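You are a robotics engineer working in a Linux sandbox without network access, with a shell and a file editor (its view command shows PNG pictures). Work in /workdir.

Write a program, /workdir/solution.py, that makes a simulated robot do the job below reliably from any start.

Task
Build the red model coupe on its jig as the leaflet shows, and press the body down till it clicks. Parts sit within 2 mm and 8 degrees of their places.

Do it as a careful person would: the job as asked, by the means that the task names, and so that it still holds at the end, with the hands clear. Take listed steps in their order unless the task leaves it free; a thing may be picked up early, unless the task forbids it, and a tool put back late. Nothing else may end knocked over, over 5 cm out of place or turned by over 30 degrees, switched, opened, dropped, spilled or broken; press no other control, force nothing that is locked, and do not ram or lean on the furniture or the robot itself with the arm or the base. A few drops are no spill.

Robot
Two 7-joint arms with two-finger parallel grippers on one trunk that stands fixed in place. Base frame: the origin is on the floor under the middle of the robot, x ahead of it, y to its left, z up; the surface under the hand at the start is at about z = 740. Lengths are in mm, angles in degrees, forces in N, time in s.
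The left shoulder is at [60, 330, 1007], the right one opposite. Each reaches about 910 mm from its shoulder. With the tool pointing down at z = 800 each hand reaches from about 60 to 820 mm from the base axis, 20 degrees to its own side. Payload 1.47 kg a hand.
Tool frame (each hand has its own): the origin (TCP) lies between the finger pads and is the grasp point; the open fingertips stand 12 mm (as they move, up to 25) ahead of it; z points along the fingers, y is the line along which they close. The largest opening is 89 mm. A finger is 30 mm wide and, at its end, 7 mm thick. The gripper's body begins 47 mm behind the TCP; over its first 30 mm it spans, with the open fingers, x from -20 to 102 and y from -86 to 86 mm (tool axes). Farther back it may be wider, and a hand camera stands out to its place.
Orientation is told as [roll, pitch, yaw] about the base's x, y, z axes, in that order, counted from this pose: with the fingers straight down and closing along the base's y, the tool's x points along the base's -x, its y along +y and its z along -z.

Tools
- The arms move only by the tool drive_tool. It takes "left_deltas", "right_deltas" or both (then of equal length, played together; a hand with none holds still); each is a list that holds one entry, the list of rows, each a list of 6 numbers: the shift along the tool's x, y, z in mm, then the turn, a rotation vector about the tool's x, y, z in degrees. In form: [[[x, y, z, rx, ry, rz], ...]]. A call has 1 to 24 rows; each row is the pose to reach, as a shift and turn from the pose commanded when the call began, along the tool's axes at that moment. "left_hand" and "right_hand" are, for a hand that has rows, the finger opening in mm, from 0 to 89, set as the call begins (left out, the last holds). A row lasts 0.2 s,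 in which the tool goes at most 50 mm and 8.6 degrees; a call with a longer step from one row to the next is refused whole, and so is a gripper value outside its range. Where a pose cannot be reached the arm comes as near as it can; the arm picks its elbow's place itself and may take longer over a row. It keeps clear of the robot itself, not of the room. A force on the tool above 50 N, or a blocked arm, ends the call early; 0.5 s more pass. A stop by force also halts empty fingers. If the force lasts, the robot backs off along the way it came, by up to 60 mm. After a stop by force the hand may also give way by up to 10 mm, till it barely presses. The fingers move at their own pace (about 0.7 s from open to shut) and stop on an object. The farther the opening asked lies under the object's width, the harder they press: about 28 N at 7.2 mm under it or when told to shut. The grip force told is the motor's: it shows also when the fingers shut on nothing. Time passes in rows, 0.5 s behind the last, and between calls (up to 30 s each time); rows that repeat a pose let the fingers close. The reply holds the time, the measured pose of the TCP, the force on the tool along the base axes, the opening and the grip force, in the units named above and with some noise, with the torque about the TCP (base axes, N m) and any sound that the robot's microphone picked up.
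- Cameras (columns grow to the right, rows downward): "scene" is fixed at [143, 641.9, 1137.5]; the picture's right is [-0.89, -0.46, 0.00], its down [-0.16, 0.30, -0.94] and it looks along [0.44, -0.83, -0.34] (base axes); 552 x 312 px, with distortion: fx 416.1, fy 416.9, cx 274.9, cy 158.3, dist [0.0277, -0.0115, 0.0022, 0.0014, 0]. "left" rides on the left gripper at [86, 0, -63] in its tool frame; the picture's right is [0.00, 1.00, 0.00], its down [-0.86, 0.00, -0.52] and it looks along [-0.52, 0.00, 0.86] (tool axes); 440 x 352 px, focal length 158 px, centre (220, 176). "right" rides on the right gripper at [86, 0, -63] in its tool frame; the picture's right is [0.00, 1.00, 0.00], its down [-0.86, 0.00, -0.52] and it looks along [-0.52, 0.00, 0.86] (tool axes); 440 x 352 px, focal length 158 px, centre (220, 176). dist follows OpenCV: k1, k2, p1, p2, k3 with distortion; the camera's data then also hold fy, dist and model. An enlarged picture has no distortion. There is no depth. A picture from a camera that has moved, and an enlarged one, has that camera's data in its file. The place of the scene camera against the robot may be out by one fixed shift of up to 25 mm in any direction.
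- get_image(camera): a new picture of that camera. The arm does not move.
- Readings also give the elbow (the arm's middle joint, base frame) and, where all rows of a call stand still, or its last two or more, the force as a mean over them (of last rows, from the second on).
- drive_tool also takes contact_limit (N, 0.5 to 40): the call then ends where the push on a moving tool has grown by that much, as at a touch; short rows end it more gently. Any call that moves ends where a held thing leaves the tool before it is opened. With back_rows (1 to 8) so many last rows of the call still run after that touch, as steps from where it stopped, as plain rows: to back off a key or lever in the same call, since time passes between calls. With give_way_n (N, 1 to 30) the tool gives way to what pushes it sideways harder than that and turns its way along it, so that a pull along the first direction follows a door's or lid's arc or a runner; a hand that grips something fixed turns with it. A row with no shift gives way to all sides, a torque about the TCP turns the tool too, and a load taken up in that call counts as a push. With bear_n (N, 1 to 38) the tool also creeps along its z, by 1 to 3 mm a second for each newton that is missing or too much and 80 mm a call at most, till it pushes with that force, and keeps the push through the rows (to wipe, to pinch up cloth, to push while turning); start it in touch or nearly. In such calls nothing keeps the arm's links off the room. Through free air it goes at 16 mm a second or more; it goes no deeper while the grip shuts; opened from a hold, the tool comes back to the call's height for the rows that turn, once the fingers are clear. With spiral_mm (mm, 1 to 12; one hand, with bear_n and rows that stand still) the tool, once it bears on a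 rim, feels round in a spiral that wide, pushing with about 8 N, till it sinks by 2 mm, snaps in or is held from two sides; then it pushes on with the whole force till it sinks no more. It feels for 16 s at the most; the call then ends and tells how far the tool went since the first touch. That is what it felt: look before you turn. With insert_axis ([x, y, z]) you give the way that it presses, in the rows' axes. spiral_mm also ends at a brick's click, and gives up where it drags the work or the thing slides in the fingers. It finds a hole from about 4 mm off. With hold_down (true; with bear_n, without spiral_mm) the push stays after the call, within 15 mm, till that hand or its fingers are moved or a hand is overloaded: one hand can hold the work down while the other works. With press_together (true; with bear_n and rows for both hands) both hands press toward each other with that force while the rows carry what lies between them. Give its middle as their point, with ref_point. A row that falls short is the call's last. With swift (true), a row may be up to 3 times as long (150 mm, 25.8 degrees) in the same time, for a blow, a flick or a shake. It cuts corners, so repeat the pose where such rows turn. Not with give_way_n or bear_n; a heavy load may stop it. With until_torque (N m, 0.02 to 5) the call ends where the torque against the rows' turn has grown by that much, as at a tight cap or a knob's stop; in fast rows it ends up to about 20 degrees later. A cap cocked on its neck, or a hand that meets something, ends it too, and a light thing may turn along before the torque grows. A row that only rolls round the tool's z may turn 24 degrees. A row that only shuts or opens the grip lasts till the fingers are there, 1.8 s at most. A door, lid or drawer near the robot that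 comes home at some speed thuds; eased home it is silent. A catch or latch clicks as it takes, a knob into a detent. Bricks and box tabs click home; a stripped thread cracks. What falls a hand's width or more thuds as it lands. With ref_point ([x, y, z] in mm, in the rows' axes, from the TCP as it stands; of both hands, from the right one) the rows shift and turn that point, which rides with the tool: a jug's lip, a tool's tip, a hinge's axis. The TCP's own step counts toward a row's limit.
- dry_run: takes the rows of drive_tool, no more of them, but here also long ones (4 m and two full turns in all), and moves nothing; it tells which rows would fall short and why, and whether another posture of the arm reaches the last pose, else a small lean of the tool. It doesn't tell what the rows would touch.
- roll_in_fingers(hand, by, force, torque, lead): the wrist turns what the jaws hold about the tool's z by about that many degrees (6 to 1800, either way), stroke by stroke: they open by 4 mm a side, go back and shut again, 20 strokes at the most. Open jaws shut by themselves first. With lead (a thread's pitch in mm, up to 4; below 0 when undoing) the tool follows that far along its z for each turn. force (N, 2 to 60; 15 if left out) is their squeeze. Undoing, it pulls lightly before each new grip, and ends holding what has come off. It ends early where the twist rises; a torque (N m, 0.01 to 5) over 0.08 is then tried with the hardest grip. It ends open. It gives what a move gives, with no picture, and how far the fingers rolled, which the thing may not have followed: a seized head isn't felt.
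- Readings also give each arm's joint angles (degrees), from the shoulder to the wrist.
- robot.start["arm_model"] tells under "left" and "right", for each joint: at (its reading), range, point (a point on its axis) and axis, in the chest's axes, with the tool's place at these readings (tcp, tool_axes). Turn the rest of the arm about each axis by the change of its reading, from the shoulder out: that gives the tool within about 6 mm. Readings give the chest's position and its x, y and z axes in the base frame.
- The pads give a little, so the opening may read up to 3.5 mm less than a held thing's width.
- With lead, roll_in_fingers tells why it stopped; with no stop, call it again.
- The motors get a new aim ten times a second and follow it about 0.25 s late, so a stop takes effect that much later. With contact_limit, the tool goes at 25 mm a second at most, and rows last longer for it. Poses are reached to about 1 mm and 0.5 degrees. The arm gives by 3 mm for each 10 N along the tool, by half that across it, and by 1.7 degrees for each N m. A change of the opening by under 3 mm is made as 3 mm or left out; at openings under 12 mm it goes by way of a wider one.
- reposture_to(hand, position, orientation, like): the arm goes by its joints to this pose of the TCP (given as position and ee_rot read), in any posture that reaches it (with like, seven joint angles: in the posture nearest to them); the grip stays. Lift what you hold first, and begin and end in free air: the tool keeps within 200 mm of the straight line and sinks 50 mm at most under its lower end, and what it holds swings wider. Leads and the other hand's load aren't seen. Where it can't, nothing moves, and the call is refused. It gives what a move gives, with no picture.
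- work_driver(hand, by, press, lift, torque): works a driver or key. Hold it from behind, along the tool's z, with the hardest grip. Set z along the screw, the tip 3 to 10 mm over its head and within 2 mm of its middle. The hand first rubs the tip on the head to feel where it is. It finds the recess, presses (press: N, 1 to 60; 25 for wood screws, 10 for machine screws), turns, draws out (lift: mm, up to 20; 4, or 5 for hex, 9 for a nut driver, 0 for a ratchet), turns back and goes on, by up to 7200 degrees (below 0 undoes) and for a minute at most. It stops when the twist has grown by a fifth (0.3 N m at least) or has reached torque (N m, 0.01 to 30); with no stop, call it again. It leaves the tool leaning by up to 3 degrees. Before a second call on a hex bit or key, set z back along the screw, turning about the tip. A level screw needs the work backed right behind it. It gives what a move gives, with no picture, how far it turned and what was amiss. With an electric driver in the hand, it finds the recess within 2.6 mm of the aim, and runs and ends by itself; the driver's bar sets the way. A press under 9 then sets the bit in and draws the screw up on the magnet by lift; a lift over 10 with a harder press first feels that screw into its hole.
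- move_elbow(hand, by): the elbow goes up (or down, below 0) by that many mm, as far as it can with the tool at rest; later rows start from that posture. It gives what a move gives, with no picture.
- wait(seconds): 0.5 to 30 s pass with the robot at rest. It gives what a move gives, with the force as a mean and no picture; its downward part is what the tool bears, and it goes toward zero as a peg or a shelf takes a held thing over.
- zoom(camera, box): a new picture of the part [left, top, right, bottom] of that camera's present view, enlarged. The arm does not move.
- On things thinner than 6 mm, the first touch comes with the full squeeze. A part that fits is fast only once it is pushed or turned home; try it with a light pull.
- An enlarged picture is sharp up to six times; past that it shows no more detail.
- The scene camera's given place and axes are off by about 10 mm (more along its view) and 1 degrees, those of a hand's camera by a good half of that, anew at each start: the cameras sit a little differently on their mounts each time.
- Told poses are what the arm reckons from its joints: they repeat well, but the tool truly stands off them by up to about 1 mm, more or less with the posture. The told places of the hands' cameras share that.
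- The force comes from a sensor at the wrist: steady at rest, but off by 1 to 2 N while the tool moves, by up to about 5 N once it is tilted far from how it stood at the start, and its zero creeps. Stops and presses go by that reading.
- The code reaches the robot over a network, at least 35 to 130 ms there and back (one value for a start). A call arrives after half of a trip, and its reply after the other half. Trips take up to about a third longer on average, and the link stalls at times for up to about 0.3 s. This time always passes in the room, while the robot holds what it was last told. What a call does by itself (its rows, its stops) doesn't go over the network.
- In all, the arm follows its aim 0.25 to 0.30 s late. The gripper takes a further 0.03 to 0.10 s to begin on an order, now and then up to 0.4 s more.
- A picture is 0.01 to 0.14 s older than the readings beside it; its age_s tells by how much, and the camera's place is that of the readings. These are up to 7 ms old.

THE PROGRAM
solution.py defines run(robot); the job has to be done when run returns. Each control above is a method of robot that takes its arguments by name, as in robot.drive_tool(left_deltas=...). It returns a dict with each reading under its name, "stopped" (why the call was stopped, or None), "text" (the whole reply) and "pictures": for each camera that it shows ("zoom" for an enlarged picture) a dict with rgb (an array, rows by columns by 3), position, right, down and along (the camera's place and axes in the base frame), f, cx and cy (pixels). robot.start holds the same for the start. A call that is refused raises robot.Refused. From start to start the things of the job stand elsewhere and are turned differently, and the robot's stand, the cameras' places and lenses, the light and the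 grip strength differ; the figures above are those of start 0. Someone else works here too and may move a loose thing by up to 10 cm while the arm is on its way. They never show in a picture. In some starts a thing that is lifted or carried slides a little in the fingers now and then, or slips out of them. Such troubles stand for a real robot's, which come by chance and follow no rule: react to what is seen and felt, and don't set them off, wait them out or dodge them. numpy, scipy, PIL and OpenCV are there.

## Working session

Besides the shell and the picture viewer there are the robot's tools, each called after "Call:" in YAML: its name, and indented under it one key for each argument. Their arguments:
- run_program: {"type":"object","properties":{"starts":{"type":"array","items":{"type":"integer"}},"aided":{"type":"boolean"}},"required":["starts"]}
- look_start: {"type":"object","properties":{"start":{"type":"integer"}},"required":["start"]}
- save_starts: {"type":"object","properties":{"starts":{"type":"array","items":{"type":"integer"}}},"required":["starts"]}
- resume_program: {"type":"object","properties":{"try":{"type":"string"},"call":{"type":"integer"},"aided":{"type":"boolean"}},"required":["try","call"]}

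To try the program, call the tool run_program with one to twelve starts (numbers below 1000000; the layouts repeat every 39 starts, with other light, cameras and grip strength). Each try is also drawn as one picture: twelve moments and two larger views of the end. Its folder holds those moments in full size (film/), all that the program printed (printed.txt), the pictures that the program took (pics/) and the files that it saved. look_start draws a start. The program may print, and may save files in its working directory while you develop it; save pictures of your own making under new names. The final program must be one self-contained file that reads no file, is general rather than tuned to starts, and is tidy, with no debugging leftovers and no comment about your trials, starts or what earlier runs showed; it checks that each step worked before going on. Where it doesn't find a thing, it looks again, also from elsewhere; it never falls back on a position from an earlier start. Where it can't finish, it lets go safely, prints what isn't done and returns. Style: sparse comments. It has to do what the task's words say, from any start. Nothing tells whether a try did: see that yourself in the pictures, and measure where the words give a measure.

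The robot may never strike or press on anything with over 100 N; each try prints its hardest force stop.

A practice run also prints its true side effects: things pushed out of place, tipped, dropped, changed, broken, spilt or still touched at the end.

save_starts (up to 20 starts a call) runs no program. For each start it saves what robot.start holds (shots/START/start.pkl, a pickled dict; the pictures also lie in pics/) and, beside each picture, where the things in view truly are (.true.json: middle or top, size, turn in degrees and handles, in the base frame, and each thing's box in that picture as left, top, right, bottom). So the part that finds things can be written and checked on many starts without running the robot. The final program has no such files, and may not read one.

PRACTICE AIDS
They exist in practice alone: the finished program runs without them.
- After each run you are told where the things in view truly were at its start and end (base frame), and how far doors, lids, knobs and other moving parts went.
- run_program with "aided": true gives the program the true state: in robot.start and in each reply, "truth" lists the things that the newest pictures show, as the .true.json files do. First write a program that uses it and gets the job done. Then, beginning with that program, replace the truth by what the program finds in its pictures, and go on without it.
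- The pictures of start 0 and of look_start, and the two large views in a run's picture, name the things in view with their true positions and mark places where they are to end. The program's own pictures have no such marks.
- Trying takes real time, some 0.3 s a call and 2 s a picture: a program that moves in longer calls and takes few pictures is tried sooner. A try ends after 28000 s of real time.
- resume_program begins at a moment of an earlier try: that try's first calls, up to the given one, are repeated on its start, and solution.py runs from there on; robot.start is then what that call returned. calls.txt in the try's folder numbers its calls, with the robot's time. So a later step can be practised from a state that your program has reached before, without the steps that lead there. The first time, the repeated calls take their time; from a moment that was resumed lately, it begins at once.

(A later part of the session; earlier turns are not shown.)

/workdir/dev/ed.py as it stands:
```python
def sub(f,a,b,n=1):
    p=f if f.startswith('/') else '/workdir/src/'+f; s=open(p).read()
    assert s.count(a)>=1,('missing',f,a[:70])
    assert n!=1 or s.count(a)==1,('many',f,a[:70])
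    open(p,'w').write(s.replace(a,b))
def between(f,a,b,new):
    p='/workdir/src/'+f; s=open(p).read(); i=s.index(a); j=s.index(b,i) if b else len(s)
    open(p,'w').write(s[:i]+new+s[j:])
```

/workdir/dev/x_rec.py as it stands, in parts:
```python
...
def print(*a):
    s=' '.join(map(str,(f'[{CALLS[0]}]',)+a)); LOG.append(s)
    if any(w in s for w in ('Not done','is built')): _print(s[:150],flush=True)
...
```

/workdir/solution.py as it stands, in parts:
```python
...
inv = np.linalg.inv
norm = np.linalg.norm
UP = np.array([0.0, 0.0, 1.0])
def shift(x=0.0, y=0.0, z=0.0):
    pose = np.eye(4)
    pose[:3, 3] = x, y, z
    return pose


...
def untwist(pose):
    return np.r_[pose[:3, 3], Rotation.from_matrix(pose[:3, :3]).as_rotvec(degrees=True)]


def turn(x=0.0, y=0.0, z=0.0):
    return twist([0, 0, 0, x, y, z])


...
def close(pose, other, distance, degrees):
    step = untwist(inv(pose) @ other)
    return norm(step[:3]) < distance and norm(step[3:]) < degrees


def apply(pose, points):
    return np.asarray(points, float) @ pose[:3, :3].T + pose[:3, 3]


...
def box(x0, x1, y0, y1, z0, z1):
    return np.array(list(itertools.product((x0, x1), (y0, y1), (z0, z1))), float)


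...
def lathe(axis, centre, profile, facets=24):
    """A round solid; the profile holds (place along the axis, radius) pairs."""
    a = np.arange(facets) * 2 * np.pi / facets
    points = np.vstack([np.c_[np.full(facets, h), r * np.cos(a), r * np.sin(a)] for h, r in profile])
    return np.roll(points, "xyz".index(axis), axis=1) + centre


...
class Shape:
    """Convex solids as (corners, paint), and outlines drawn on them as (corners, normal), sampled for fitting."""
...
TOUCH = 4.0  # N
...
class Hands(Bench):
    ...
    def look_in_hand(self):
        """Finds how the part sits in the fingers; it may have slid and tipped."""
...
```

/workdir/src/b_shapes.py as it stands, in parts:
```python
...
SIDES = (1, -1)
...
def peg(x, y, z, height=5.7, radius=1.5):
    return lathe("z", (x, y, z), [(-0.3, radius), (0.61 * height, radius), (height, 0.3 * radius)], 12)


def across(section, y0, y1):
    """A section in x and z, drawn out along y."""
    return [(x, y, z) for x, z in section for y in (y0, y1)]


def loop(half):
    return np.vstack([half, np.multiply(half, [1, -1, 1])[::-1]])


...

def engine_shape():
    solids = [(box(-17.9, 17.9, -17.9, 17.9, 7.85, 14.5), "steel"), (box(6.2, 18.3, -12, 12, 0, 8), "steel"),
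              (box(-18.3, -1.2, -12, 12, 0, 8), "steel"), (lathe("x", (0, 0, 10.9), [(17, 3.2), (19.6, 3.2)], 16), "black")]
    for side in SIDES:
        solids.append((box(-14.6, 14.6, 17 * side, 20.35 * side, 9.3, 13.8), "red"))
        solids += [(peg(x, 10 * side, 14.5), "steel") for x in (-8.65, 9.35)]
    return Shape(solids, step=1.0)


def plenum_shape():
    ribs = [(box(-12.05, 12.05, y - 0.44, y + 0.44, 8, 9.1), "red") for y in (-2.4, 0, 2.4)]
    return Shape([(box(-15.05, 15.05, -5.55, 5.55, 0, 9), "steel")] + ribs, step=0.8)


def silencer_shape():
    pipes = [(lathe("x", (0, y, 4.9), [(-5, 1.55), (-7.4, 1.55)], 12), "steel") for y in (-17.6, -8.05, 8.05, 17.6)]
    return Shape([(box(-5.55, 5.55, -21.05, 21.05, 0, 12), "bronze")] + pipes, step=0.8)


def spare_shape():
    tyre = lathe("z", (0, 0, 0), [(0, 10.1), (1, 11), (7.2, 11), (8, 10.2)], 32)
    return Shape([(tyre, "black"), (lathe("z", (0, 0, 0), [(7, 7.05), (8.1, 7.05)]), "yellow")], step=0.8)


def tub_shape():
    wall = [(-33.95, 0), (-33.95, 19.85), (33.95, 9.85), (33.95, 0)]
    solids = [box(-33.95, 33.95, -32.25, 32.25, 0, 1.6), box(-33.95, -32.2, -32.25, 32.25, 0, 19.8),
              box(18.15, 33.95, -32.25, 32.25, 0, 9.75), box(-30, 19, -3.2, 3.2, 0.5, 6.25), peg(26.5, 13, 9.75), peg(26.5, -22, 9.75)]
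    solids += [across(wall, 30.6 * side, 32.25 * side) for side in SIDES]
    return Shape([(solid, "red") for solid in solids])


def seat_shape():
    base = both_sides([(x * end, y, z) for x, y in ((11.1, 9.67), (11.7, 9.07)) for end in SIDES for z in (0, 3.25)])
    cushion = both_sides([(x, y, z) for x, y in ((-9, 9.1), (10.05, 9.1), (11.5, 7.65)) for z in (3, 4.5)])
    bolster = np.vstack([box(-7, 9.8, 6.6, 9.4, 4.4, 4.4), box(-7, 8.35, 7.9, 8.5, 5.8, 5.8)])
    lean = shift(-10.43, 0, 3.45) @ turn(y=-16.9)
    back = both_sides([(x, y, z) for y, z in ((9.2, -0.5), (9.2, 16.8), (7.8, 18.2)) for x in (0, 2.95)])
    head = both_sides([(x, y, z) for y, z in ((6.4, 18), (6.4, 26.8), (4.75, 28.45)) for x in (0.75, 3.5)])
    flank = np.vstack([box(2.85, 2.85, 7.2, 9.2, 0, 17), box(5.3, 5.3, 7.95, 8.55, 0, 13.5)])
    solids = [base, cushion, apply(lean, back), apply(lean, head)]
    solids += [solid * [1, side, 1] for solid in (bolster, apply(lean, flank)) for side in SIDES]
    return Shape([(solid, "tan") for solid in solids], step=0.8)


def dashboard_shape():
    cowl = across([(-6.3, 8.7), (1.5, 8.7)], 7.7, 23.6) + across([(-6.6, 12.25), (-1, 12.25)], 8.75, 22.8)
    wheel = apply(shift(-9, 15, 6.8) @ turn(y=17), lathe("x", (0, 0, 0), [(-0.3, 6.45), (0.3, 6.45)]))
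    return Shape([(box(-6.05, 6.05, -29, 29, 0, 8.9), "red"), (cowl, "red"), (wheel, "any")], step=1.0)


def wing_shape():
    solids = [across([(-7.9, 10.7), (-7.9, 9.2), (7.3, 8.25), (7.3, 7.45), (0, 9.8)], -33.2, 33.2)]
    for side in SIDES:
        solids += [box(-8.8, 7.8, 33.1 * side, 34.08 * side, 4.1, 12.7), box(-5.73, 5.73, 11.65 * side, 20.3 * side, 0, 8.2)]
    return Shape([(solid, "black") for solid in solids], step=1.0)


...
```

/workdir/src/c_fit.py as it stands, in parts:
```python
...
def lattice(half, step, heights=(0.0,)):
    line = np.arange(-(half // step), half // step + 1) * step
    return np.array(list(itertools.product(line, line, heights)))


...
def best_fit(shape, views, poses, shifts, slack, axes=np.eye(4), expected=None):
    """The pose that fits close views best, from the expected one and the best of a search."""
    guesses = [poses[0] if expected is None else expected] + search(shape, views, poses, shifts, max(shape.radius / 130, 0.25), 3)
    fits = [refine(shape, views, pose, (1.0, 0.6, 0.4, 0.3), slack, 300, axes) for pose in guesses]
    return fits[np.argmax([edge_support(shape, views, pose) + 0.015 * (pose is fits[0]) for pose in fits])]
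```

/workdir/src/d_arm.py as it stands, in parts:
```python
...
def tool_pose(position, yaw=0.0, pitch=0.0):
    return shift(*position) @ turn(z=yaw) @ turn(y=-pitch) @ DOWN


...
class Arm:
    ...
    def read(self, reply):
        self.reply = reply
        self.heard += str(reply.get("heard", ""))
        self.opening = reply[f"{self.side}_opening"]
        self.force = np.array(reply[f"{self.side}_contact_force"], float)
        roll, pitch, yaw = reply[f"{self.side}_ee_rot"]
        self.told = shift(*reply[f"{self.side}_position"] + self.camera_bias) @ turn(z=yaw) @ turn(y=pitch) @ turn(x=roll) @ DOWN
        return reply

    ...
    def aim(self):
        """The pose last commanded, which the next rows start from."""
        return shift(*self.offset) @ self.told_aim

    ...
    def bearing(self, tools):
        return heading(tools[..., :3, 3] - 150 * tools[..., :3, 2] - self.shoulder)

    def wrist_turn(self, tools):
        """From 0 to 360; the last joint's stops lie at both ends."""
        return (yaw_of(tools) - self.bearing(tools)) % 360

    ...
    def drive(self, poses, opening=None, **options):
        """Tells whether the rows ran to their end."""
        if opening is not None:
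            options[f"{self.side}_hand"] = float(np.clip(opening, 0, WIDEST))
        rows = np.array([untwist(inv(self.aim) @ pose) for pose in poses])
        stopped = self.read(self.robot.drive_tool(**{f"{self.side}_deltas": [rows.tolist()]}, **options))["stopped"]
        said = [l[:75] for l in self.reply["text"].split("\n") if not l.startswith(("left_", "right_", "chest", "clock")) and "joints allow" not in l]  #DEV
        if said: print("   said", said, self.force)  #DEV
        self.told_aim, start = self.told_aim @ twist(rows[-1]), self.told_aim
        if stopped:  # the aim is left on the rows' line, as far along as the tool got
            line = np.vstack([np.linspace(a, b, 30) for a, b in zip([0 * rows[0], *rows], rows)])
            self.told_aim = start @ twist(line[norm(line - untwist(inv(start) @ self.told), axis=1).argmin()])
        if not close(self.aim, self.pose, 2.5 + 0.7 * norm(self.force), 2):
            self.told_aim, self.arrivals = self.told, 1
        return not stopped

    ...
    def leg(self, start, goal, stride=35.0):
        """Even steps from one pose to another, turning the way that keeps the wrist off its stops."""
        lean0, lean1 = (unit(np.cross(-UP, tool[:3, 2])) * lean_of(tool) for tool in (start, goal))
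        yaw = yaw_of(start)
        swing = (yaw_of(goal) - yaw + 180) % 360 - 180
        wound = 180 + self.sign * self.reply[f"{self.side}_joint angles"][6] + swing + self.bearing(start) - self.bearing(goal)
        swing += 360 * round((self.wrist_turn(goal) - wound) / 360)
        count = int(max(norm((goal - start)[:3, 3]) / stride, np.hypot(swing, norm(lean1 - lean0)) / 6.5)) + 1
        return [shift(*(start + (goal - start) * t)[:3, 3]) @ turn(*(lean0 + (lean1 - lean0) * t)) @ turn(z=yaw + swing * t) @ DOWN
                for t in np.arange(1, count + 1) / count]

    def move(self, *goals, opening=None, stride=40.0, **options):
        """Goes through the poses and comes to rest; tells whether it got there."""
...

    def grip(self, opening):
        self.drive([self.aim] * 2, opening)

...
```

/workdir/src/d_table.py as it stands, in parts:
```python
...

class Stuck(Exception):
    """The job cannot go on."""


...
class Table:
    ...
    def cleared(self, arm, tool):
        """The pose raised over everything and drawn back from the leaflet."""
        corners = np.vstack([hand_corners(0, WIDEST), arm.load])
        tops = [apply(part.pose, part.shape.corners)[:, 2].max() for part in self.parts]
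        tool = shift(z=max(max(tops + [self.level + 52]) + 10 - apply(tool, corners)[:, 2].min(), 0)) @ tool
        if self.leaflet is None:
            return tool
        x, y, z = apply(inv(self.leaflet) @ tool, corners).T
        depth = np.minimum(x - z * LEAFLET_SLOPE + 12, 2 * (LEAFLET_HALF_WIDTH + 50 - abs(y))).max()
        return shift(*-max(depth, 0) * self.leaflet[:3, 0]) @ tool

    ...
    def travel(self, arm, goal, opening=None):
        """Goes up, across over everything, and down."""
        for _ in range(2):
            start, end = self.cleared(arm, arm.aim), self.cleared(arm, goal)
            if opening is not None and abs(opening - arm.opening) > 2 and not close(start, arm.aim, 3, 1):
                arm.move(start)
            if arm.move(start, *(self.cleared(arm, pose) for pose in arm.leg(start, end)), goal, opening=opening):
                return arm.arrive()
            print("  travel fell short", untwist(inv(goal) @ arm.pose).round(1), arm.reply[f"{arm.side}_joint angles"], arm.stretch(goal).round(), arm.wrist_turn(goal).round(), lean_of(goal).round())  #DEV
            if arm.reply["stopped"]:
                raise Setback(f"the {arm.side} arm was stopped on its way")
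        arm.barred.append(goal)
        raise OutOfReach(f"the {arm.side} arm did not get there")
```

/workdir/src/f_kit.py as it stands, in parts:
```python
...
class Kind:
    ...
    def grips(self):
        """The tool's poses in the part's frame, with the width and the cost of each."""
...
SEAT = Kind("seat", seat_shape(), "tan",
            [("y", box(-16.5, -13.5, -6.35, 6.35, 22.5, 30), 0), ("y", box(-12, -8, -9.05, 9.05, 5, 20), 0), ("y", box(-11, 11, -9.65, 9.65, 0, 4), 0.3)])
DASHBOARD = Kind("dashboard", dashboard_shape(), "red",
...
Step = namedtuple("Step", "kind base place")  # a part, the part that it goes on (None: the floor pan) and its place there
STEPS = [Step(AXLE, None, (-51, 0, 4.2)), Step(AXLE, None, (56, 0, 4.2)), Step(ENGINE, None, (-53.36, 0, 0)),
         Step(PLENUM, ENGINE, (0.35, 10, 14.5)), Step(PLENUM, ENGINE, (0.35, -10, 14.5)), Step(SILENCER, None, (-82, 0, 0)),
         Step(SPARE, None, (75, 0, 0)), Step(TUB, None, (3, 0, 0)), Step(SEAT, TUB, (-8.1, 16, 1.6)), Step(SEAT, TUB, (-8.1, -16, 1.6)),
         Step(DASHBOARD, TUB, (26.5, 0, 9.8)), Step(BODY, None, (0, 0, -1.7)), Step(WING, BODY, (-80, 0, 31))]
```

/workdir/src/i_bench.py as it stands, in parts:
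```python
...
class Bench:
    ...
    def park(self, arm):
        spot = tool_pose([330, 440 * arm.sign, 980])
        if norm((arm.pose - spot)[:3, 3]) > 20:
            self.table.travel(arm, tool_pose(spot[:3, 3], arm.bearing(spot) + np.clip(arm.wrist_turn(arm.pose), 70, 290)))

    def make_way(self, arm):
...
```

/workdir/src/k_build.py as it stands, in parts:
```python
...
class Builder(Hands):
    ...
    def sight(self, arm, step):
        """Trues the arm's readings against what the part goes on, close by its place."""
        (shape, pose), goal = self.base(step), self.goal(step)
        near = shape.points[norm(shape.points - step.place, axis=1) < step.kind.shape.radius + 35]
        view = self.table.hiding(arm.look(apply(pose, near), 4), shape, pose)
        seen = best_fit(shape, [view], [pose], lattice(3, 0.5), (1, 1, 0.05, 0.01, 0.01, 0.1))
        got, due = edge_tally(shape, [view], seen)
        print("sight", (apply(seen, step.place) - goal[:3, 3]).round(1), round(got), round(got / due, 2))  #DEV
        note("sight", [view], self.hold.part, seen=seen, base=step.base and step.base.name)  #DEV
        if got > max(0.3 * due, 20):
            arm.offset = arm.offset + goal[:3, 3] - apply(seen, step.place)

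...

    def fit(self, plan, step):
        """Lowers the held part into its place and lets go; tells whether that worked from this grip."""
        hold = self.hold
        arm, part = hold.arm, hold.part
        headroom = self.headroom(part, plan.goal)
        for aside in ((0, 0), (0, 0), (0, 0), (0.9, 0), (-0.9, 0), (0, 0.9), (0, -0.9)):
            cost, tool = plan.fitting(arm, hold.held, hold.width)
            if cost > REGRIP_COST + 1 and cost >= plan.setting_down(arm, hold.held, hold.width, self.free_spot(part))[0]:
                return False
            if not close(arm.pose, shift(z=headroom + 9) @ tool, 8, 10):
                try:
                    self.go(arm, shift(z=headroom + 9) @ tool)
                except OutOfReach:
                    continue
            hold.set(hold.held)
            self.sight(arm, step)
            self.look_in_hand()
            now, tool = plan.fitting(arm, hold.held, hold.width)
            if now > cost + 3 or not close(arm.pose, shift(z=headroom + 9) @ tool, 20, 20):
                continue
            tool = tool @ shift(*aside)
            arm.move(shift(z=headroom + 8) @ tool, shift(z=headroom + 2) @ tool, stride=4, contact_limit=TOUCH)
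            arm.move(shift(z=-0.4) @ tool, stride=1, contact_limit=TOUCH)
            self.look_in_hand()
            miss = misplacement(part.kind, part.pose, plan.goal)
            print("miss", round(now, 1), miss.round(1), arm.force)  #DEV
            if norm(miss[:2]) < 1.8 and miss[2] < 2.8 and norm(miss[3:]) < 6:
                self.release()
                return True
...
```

View /workdir/dev/v.png

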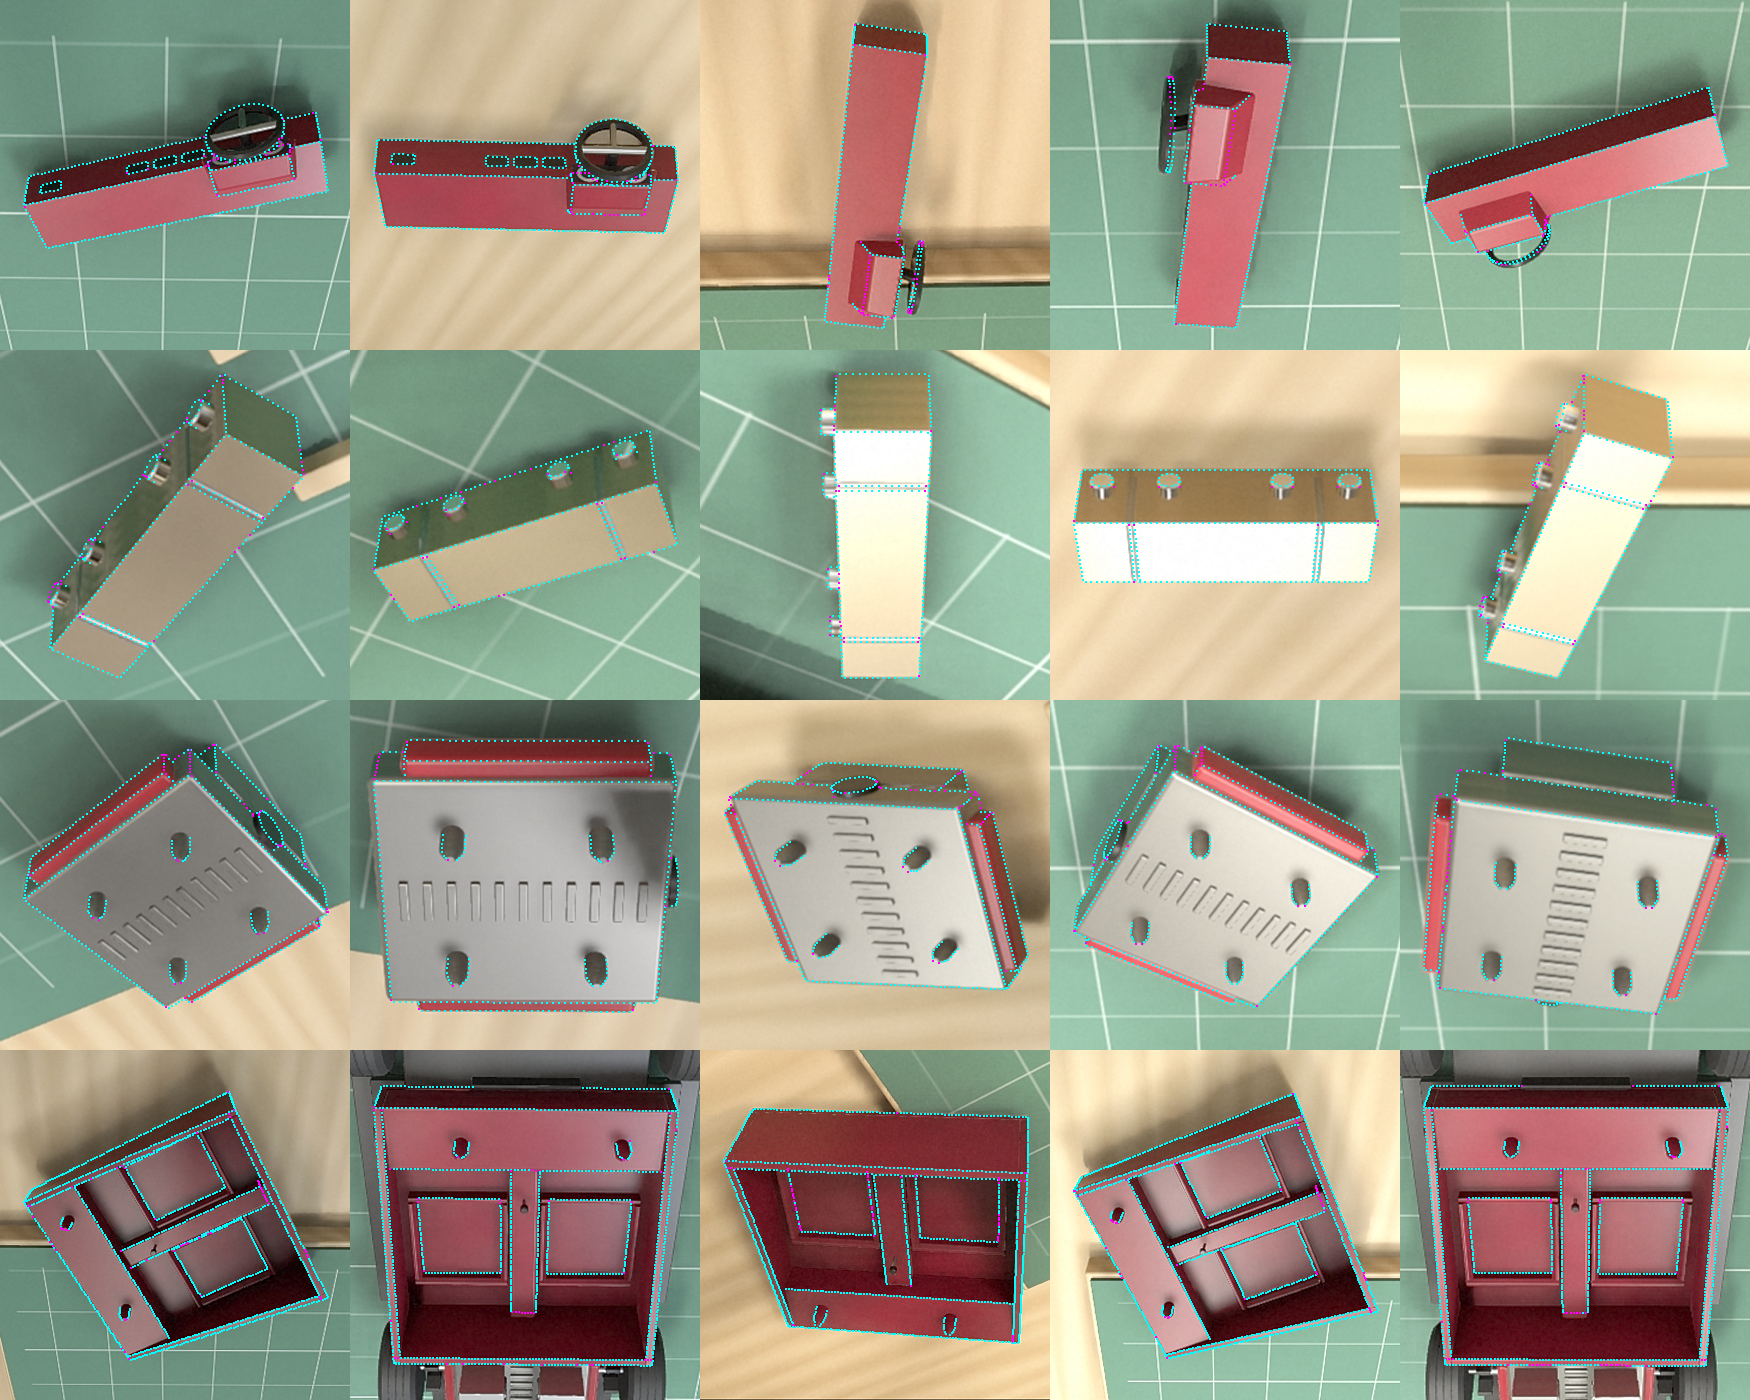

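```bash
cd /workdir && cat > dev/e.py <<'E'
from ed import *
between('b_shapes.py','def engine_shape','def plenum_shape','''def engine_shape():
    solids = [(box(-18, 18, -17.8, 17.8, 8.2, 14.9), "steel"), (box(6.2, 18.25, -11.8, 11.8, 0, 8.3), "steel"),
              (box(-18.4, -1.2, -11.8, 11.8, 0, 8.3), "steel"), (lathe("x", (0, 0, 11.1), [(17, 3.2), (19.6, 3.2)], 16), "black")]
    for side in SIDES:
        solids.append((box(-14.4, 15, 17 * side, 20.15 * side, 9.3, 14.1), "red"))
        solids += [(peg(x, 10 * side, 14.9, 5.15, 1.4), "steel") for x in (-8.65, 9.4)]
    return Shape(solids, step=1.0)


''')
between('b_shapes.py','def silencer_shape','def spare_shape','''def silencer_shape():
    pipes = [(lathe("x", (0, y, 4.85), [(-5, 1.5), (-7.45, 1.5)], 12), "steel") for y in (-17.5, -8.05, 8.05, 17.5)]
    straps = [([(-5.6, y * side, 12), (5.6, y * side, 12)], UP) for y in (12.7, 13.45) for side in SIDES]
    return Shape([(box(-5.6, 5.6, -21.05, 21.05, 0, 11.95), "bronze")] + pipes, straps, step=0.8)


''')
between('b_shapes.py','def tub_shape','def seat_shape','''def tub_shape():
    wall = [(-33.95, 0), (-33.95, 19.95), (33.95, 9.8), (33.95, 0)]
    solids = [box(-33.95, 33.95, -32.25, 32.25, 0, 1.8), box(-33.95, -31.9, -32.25, 32.25, 0, 19.9),
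              box(18.15, 33.95, -32.25, 32.25, 0, 9.75), box(-32.5, 19, -3.3, 3.3, 0.5, 6.25), peg(25.5, 13.9, 9.75), peg(25.5, -21.3, 9.75)]
    solids += [across(wall, 30.6 * side, 32.25 * side) for side in SIDES]
    pockets = [(loop([(-20.2, 10.05, 1.9), (4.1, 10.05, 1.9)]) + [0, 16 * side, 0], UP) for side in SIDES]
    return Shape([(solid, "red") for solid in solids], pockets)


''')
between('b_shapes.py','def dashboard_shape','def wing_shape','''def dashboard_shape():
    cowl = across([(-7.05, 8.7), (1.05, 8.7)], 8.25, 23.5) + across([(-7.5, 12.25), (-1.2, 12.25)], 8.7, 23.2)
    wheel = apply(shift(-10.7, 16, 7.7) @ turn(y=4.7), lathe("x", (0, 0, 0), [(-0.3, 7.15), (0.3, 7.15)]))
    vents = [(loop([(-6.05, 2.17, 3.75), (-6.05, 2.17, 6.2)]) + [0, y, 0], (-1, 0, 0)) for y in (-23.7, -5.7, -0.2, 5.3)]
    return Shape([(box(-6.02, 6.02, -29, 29, 0, 8.8), "red"), (cowl, "red"), (wheel, "any")], vents, step=1.0)


''')
sub('f_kit.py','(0.35, 10, 14.5)','(0.4, 10, 14.9)'); sub('f_kit.py','(0.35, -10, 14.5)','(0.4, -10, 14.9)')
sub('f_kit.py','(-53.36, 0, 0)','(-53.25, 0, 0.2)'); sub('f_kit.py','(26.5, 0, 9.8)','(25.55, 0, 9.8)')
sub('f_kit.py','(-8.1, 16, 1.6)','(-8.05, 16, 1.8)'); sub('f_kit.py','(-8.1, -16, 1.6)','(-8.05, -16, 1.8)')
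sub('f_kit.py','(-80, 0, 31)','(-80, 0, 31.4)'); sub('f_kit.py','(75, 0, 0)','(75, 0, 0.3)')
sub('f_kit.py','box(-16.5, -13.5, -6.35, 6.35, 22.5, 30)','box(-16.5, -13.5, -6.8, 6.8, 22.5, 30)')
sub('d_arm.py','''    def grip(self, opening):''','''    def straighten(self):
        """Brings the elbow back over the line from shoulder to wrist; it drifts aside as the arm works."""
        like = np.array(self.joints)
        like[[0, 2, 6]] = -self.sign * self.bearing(self.pose), 0, self.sign * (self.wrist_turn(self.pose) - 180)
        self.read(self.reply)
        self.told_aim, self.arrivals = self.told, 5
        self.read(self.robot.reposture_to(hand=self.side, position=self.reply[f"{self.side}_position"],
                                          orientation=self.reply[f"{self.side}_ee_rot"], like=like.tolist()))
        print("  straight", self.side, like.round(), np.round(self.joints), untwist(inv(self.aim) @ self.pose).round(1), self.reply["stopped"])  #DEV
        if not close(self.aim, self.pose, 2.5, 2):
            self.told_aim, self.arrivals = self.told, 1

    def grip(self, opening):''')
sub('d_arm.py','''self.opening = reply[f"{self.side}_opening"]''','''self.opening, self.joints = reply[f"{self.side}_opening"], reply[f"{self.side}_joint angles"]''')
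sub('d_arm.py','''self.reply[f"{self.side}_joint angles"][6]''','self.joints[6]')
sub('d_table.py','''        for _ in range(2):
            start, end''','''        for _ in range(2):
            if abs(arm.joints[2]) > 28 and arm.move(shift(*(arm.shoulder - arm.aim[:3, 3])[:2] * 0.04, 30) @ self.cleared(arm, arm.aim)):
                with suppress(arm.robot.Refused):
                    arm.straighten()
            start, end''')
sub('d_table.py','''        """The pose raised over everything and drawn back from the leaflet."""''','''        """The pose raised over everything, kept near the board and drawn back from the leaflet."""''')
sub('d_table.py','''        if self.leaflet is None:
            return tool
''','''        if self.jig is not None:
            along = apply(inv(self.jig) @ tool, corners)[:, 0]
            tool = shift(*(min(WORK_AREA - along.max(), 0) + max(-WORK_AREA - along.min(), 0)) * self.jig[:3, 0]) @ tool
        if self.leaflet is None:
            return tool
''')
sub('d_table.py','''

class Stuck(''','''
WORK_AREA = 600.0  # to either side of the jig; a wall may stand beyond


class Stuck(''')
sub('i_bench.py','''        spot = tool_pose([330, 440 * arm.sign, 980])
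        if norm((arm.pose - spot)[:3, 3]) > 20:
            self.table.travel(arm, tool_pose(spot[:3, 3], arm.bearing(spot) + np.clip(arm.wrist_turn(arm.pose), 70, 290)))''','''        spot = tool_pose([330, 440 * arm.sign, 980])
        spot = self.table.cleared(arm, tool_pose(spot[:3, 3], arm.bearing(spot) + np.clip(arm.wrist_turn(arm.pose), 70, 290)))
        if norm((arm.pose - spot)[:3, 3]) > 20:
            self.table.travel(arm, spot)''')
sub('c_fit.py','+ 0.015 * (pose is fits[0])','+ 0.03 * (pose is fits[0])')
sub('k_build.py','lattice(3, 0.5), (1, 1, 0.05, 0.01, 0.01, 0.1))','lattice(3, 0.5), (1, 1, 0.6, 0.01, 0.01, 0.1))')
sub('k_build.py','best_fit(shape, [view], [pose], lattice(3, 0.5),','best_fit(shape, [view], [shift(z=z) @ pose for z in (0, -1, 1)], lattice(3, 0.5),')
between('k_build.py','''            tool = tool @ shift(*aside)''','''            self.look_in_hand()
            miss''','''            self.lower(arm, tool @ shift(*aside), headroom)
''')
sub('k_build.py','''    def fit(self, plan, step):''','''    def lower(self, arm, tool, headroom):
        if arm.move(shift(z=headroom + 8) @ tool, shift(z=headroom + 2) @ tool, stride=4, contact_limit=TOUCH):
            print("lag", (arm.pose - arm.aim)[:3, 3].round(1))  #DEV
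            tool = shift(*0.7 * (tool - arm.pose)[:2, 3], -0.4) @ tool
            if not arm.move(tool, stride=1, contact_limit=0.75 * TOUCH) and not self.hold.lost:
                arm.move(tool, stride=0.7, contact_limit=1.3 * TOUCH)

    def fit(self, plan, step):''')
sub('k_build.py','for aside in ((0, 0), (0, 0), (0, 0), (0.9, 0), (-0.9, 0), (0, 0.9), (0, -0.9)):','for aside in ((0, 0), (0, 0), (0, 0), (0.9, 0), (-0.9, 0)):')
sub('d_arm.py','''not l.startswith(("left_", "right_", "chest", "clock"))''','''not l.startswith(("left_", "right_", "chest", "clock", "stops so", "hardest"))''')
sub('d_arm.py','''[l[:75] for l in''','''[l.replace("the force on the tool changed by as much as", "touch#").split("#")[0][:130] for l in''')
E
python3 dev/e.py && python3 dev/build.py dev/x_rec.py && python3 -c "
import solution as s
print([(k.name,len(k.grips[0]),len(k.stances)) for k,*_ in s.STEPS])" && cat src/g_find.py
```

```text
[('wheel set', 302, 2), ('wheel set', 302, 2), ('engine', 6716, 6), ('plenum', 10224, 4), ('plenum', 10224, 4), ('silencer', 10376, 6), ('spare wheel', 6420, 3), ('tub', 6888, 6), ('seat', 6190, 5), ('seat', 6190, 5), ('dashboard', 6890, 6), ('body', 1836, 6), ('wing', 6480, 6)]
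from f_kit import *  #DEV

# ---------------------------------------------------------------- finding the parts in overviews


def ramp(value, zero, one):
    return np.clip((value - zero) / (one - zero), 0, 1).astype(np.float32)


def true_up(view, jig):
    """Turns the camera a trifle, so that the mat and the pan show where they are."""
    def layout(step):
        return [(shape, view, view.pose @ inv(view.pose @ turn(*step)) @ jig) for shape in (MAT, PAN)]
    view.pose = view.pose @ turn(*adjust(layout, [0.1] * 3, (3.5, 2.5, 1.5, 1.1)))


def map_paints(view, jig):
    """Marks, paint by paint, what stands out from the mat and the table."""
    on_board = view.silhouette(BOARD.solids[:1], jig)
    inner = cv2.erode(view.silhouette(MAT.solids, jig).astype(np.uint8), disc(7)) > 0
    view.credit = np.where(view.silhouette(BOARD.solids[:1], jig, 3) & ~inner, 0.35, 1).astype(np.float32)
    mat = on_board & greenish(view.plain)
    traits = cv2.transform(view.plain, np.array([[1, -1, 0], [0, 1, -1], [1 / 3] * 3]))
    bare, usual = (mat, MAT_TRAITS) if mat.mean() > 0.05 else (~on_board, WOOD_TRAITS)
    traits += np.float32(usual) - np.median(traits[bare][::11], axis=0)
    small, table = traits[::6, ::6], ~on_board[::6, ::6]
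    wood = np.median(small[table], axis=0) if table.any() else np.zeros(3)
    for spread in ((0.05, 0.08, 0.4), (0.04, 0.07, 0.15)):
        weight = (table * np.exp(-(((small - wood) / spread) ** 2).sum(2)) + 1e-5)[..., None] * np.ones(3)
        wood = cv2.GaussianBlur(small * weight, (0, 0), 6) / cv2.GaussianBlur(weight, (0, 0), 6)
    odd_wood = ramp(norm((traits - cv2.resize(wood, view.size)) / (0.1, 0.16, 0.25), axis=2), 0.6, 1.2)
    odd_mat = ramp(norm((traits - MAT_TRAITS) / (0.2, 0.25, 0.8), axis=2), 0.7, 1.2)
    odd = np.where(inner, odd_mat, np.minimum(odd_mat, odd_wood))
    odd = cv2.morphologyEx(cv2.morphologyEx(odd, cv2.MORPH_CLOSE, disc(3)), cv2.MORPH_OPEN, disc(7))
    view.paints = np.array([odd * np.prod([ramp(np.minimum(traits[..., i] - low, high - traits[..., i]), -0.1, 0)
                                           for i, (low, high) in enumerate(ranges)], axis=0) for ranges in PAINTS.values()])
    view.paints[:, view.silhouette(BOARD.solids[1:], jig, 2)] = 0
    for finger, pose in view.source.blockers:
        view.paints[:, view.silhouette(finger.solids[:5], pose, 12)] = 0


def account_for(views, shape, pose):
    """Keeps a known thing from being taken for another."""
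    for view in views:
        view.paints[:, view.silhouette(shape.solids, pose, 3)] = 0
        view.blockers.append((shape, pose))


def find_leaflet(views, jig):
    foot = jig @ shift(0, BOARD_BOUNDS[1, 1] + 40, TABLE_Z)
    guesses = [foot @ shift(x, y) @ turn(z=90 + yaw) for x in range(-120, 121, 40) for y in (-20, 20) for yaw in np.arange(-8, 8, 0.7)]
    fits = [refine(LEAFLET_FOOT, views, pose, (5, 3, 2), (10, 10, 0.01, 0.01, 0.01, 2))
            for pose in search(LEAFLET_FOOT, views, guesses, lattice(20, 2), 1.6, 6)]
    return max(fits, key=lambda pose: edge_support(LEAFLET_FOOT, views, pose) * paint_support(LEAFLET_FOOT, views, pose))


def likely_spots(kind, views, jig, apart):
    """Where the overviews show most of the kind's paint, best first and so many radii apart."""
    grid = apply(jig, np.dstack(np.meshgrid(np.arange(-620, 620, 2.0), np.arange(-420, 360, 2.0), MAT_Z + kind.shape.middle[2])))
    total = count = 0
    for view in views:
        pixels = view.project(grid)
        inside = ((pixels > 0) & (pixels < view.size - 1)).all(2)
        total, count = total + sample(view.paints[kind.paint], pixels) * inside, count + inside
    radius = kind.shape.radius
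    area = cv2.GaussianBlur(cv2.filter2D(4 * total / np.maximum(count, 1), -1, disc(int(radius) + 1).astype(float)), (0, 0), radius / 8)
    while area.max() > 0.15 * radius ** 2:
        spot = grid.reshape(-1, 3)[area.argmax()]
        area[norm(grid - spot, axis=2) < apart * radius] = 0
        yield spot


def ways_to_lie(kind, stances, spot, jig):
    """The poses that a part may have at a spot: on the mat, the table or the pan, or slanted over the board's edge."""
    local, radius = apply(inv(jig), spot), kind.shape.radius
    beyond = beyond_board(local)
    floors = ((MAT_Z, beyond.max() < 15), (TABLE_Z, beyond.max() > -10), (0, abs(local[0]) < 95 and abs(local[1]) < 38))
    rests = [(np.eye(4), z) for z, possible in floors if possible]
    for axis in np.flatnonzero((abs(beyond - 5) < radius) & (beyond.max() < radius + 5)):
        outward = np.eye(3)[axis] * np.sign(local[axis])
        rests += [(turn(*np.cross(UP, outward) * slant), TABLE_Z) for slant in (7, 15, 25, 37, 50) if slant < 900 / radius]
    attitudes = []
    for stance, yaw in itertools.product(stances, np.arange(0, 360, min(12, 260 / radius))):
        attitude = turn(z=yaw) @ stance
        if not attitudes or np.einsum("sij,aij->sa", attitude @ kind.symmetries[1:], attitudes).max(initial=0) < 3.982:
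            attitudes.append(attitude)
    return [jig @ kind.lying(slope @ attitude, np.r_[local[:2], z]) for slope, z in rests for attitude in attitudes]


def paint_support(shape, views, pose):
    values = [[0.0]]
    for view in views:
        index = shape.skin_seen(apply(inv(pose), view.eye))
        index = index[view.shows(apply(pose, shape.skin[index]))]
        column, row = view.project(apply(pose, shape.skin[index])).round().astype(int).T
        values.append(view.paints[shape.paint[index], row, column] * 0.7 + view.paints[-1, row, column] * 0.3)
    return np.concatenate(values).mean()


def likeness(kind, views, pose):
    """From 0 to 1: edges where they are due, the right paints inside the outline, and none just outside it."""
    shape = kind.shape
    rings = [view.silhouette(shape.solids, pose, 8) & ~view.silhouette(shape.solids, pose, 2) for view in views]
    spilt = np.mean([view.paints[kind.paint][ring].sum() / max(ring.sum(), 1) for view, ring in zip(views, rings)])
    return edge_support(shape, views, pose) * paint_support(shape, views, pose) ** 1.5 * (1 - spilt)


def fit_at(kind, stances, spot, views, jig):
    shape = kind.shape
    views = sorted((view for view in views if view.shows(spot[None], 20)[0]), key=lambda view: norm(view.project(spot) - view.size / 2))[:2]
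    if not views:
        return 0.0, shift(*spot)
    guesses = search(shape, views, ways_to_lie(kind, stances, spot, jig), lattice(7 + 0.3 * shape.radius, 1.3), 0.9, 6)
    fits = [refine(shape, views, pose, (2.5, 2, 1.5, 1), (3, 3, 2, 6, 6, 8), 200) for pose in guesses]
    return max(((likeness(kind, views, pose), pose) for pose in fits), key=lambda fit: fit[0])


def clash(shape, pose, other, other_pose):
    near = norm(apply(pose, shape.middle) - apply(other_pose, other.middle)) < shape.radius + other.radius
    return near and (other.distance(apply(inv(other_pose) @ pose, shape.skin[:300])) < 1).mean() > 0.15


def find_parts(wanted, views, jig, ruled_out=()):
    """(kind, pose) for as many of the wanted kinds as the views show: the plainest finds first, fallen parts last."""
    wanted, found = list(wanted), []

    def candidates(kind, stances, apart, spare):
        spots = (spot for spot in likely_spots(kind, views, jig, apart)
                 if not any(other is kind and norm((spot - place)[:2]) < kind.shape.radius for other, place in ruled_out))
        return [(kind, *fit_at(kind, stances, spot, views, jig)) for spot in itertools.islice(spots, wanted.count(kind) + spare)]

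    def accept(fits, least):
        for kind, score, pose in sorted(fits, key=lambda fit: -fit[1] * fit[0].shape.radius ** 0.5):
            if score > least and kind in wanted and not any(clash(kind.shape, pose, other.shape, at) for other, at in found):
                wanted.remove(kind)
                found.append((kind, pose))
                account_for(views, kind.shape, pose)
                find_parts.scores[id(pose)] = (score, least)  #DEV

    find_parts.scores = {}  #DEV
    for apart, spare, least in ((1.1, 2, 0.27), (0.6, 7, 0.2)):
        for rivals in PLAINEST_FIRST:
            accept([fit for kind in rivals if kind in wanted for fit in candidates(kind, kind.stances[:1], apart, spare)], least)
    accept([fit for kind in dict.fromkeys(wanted) for fit in candidates(kind, kind.stances, 1.1, 4)], 0.09)
    return found
```

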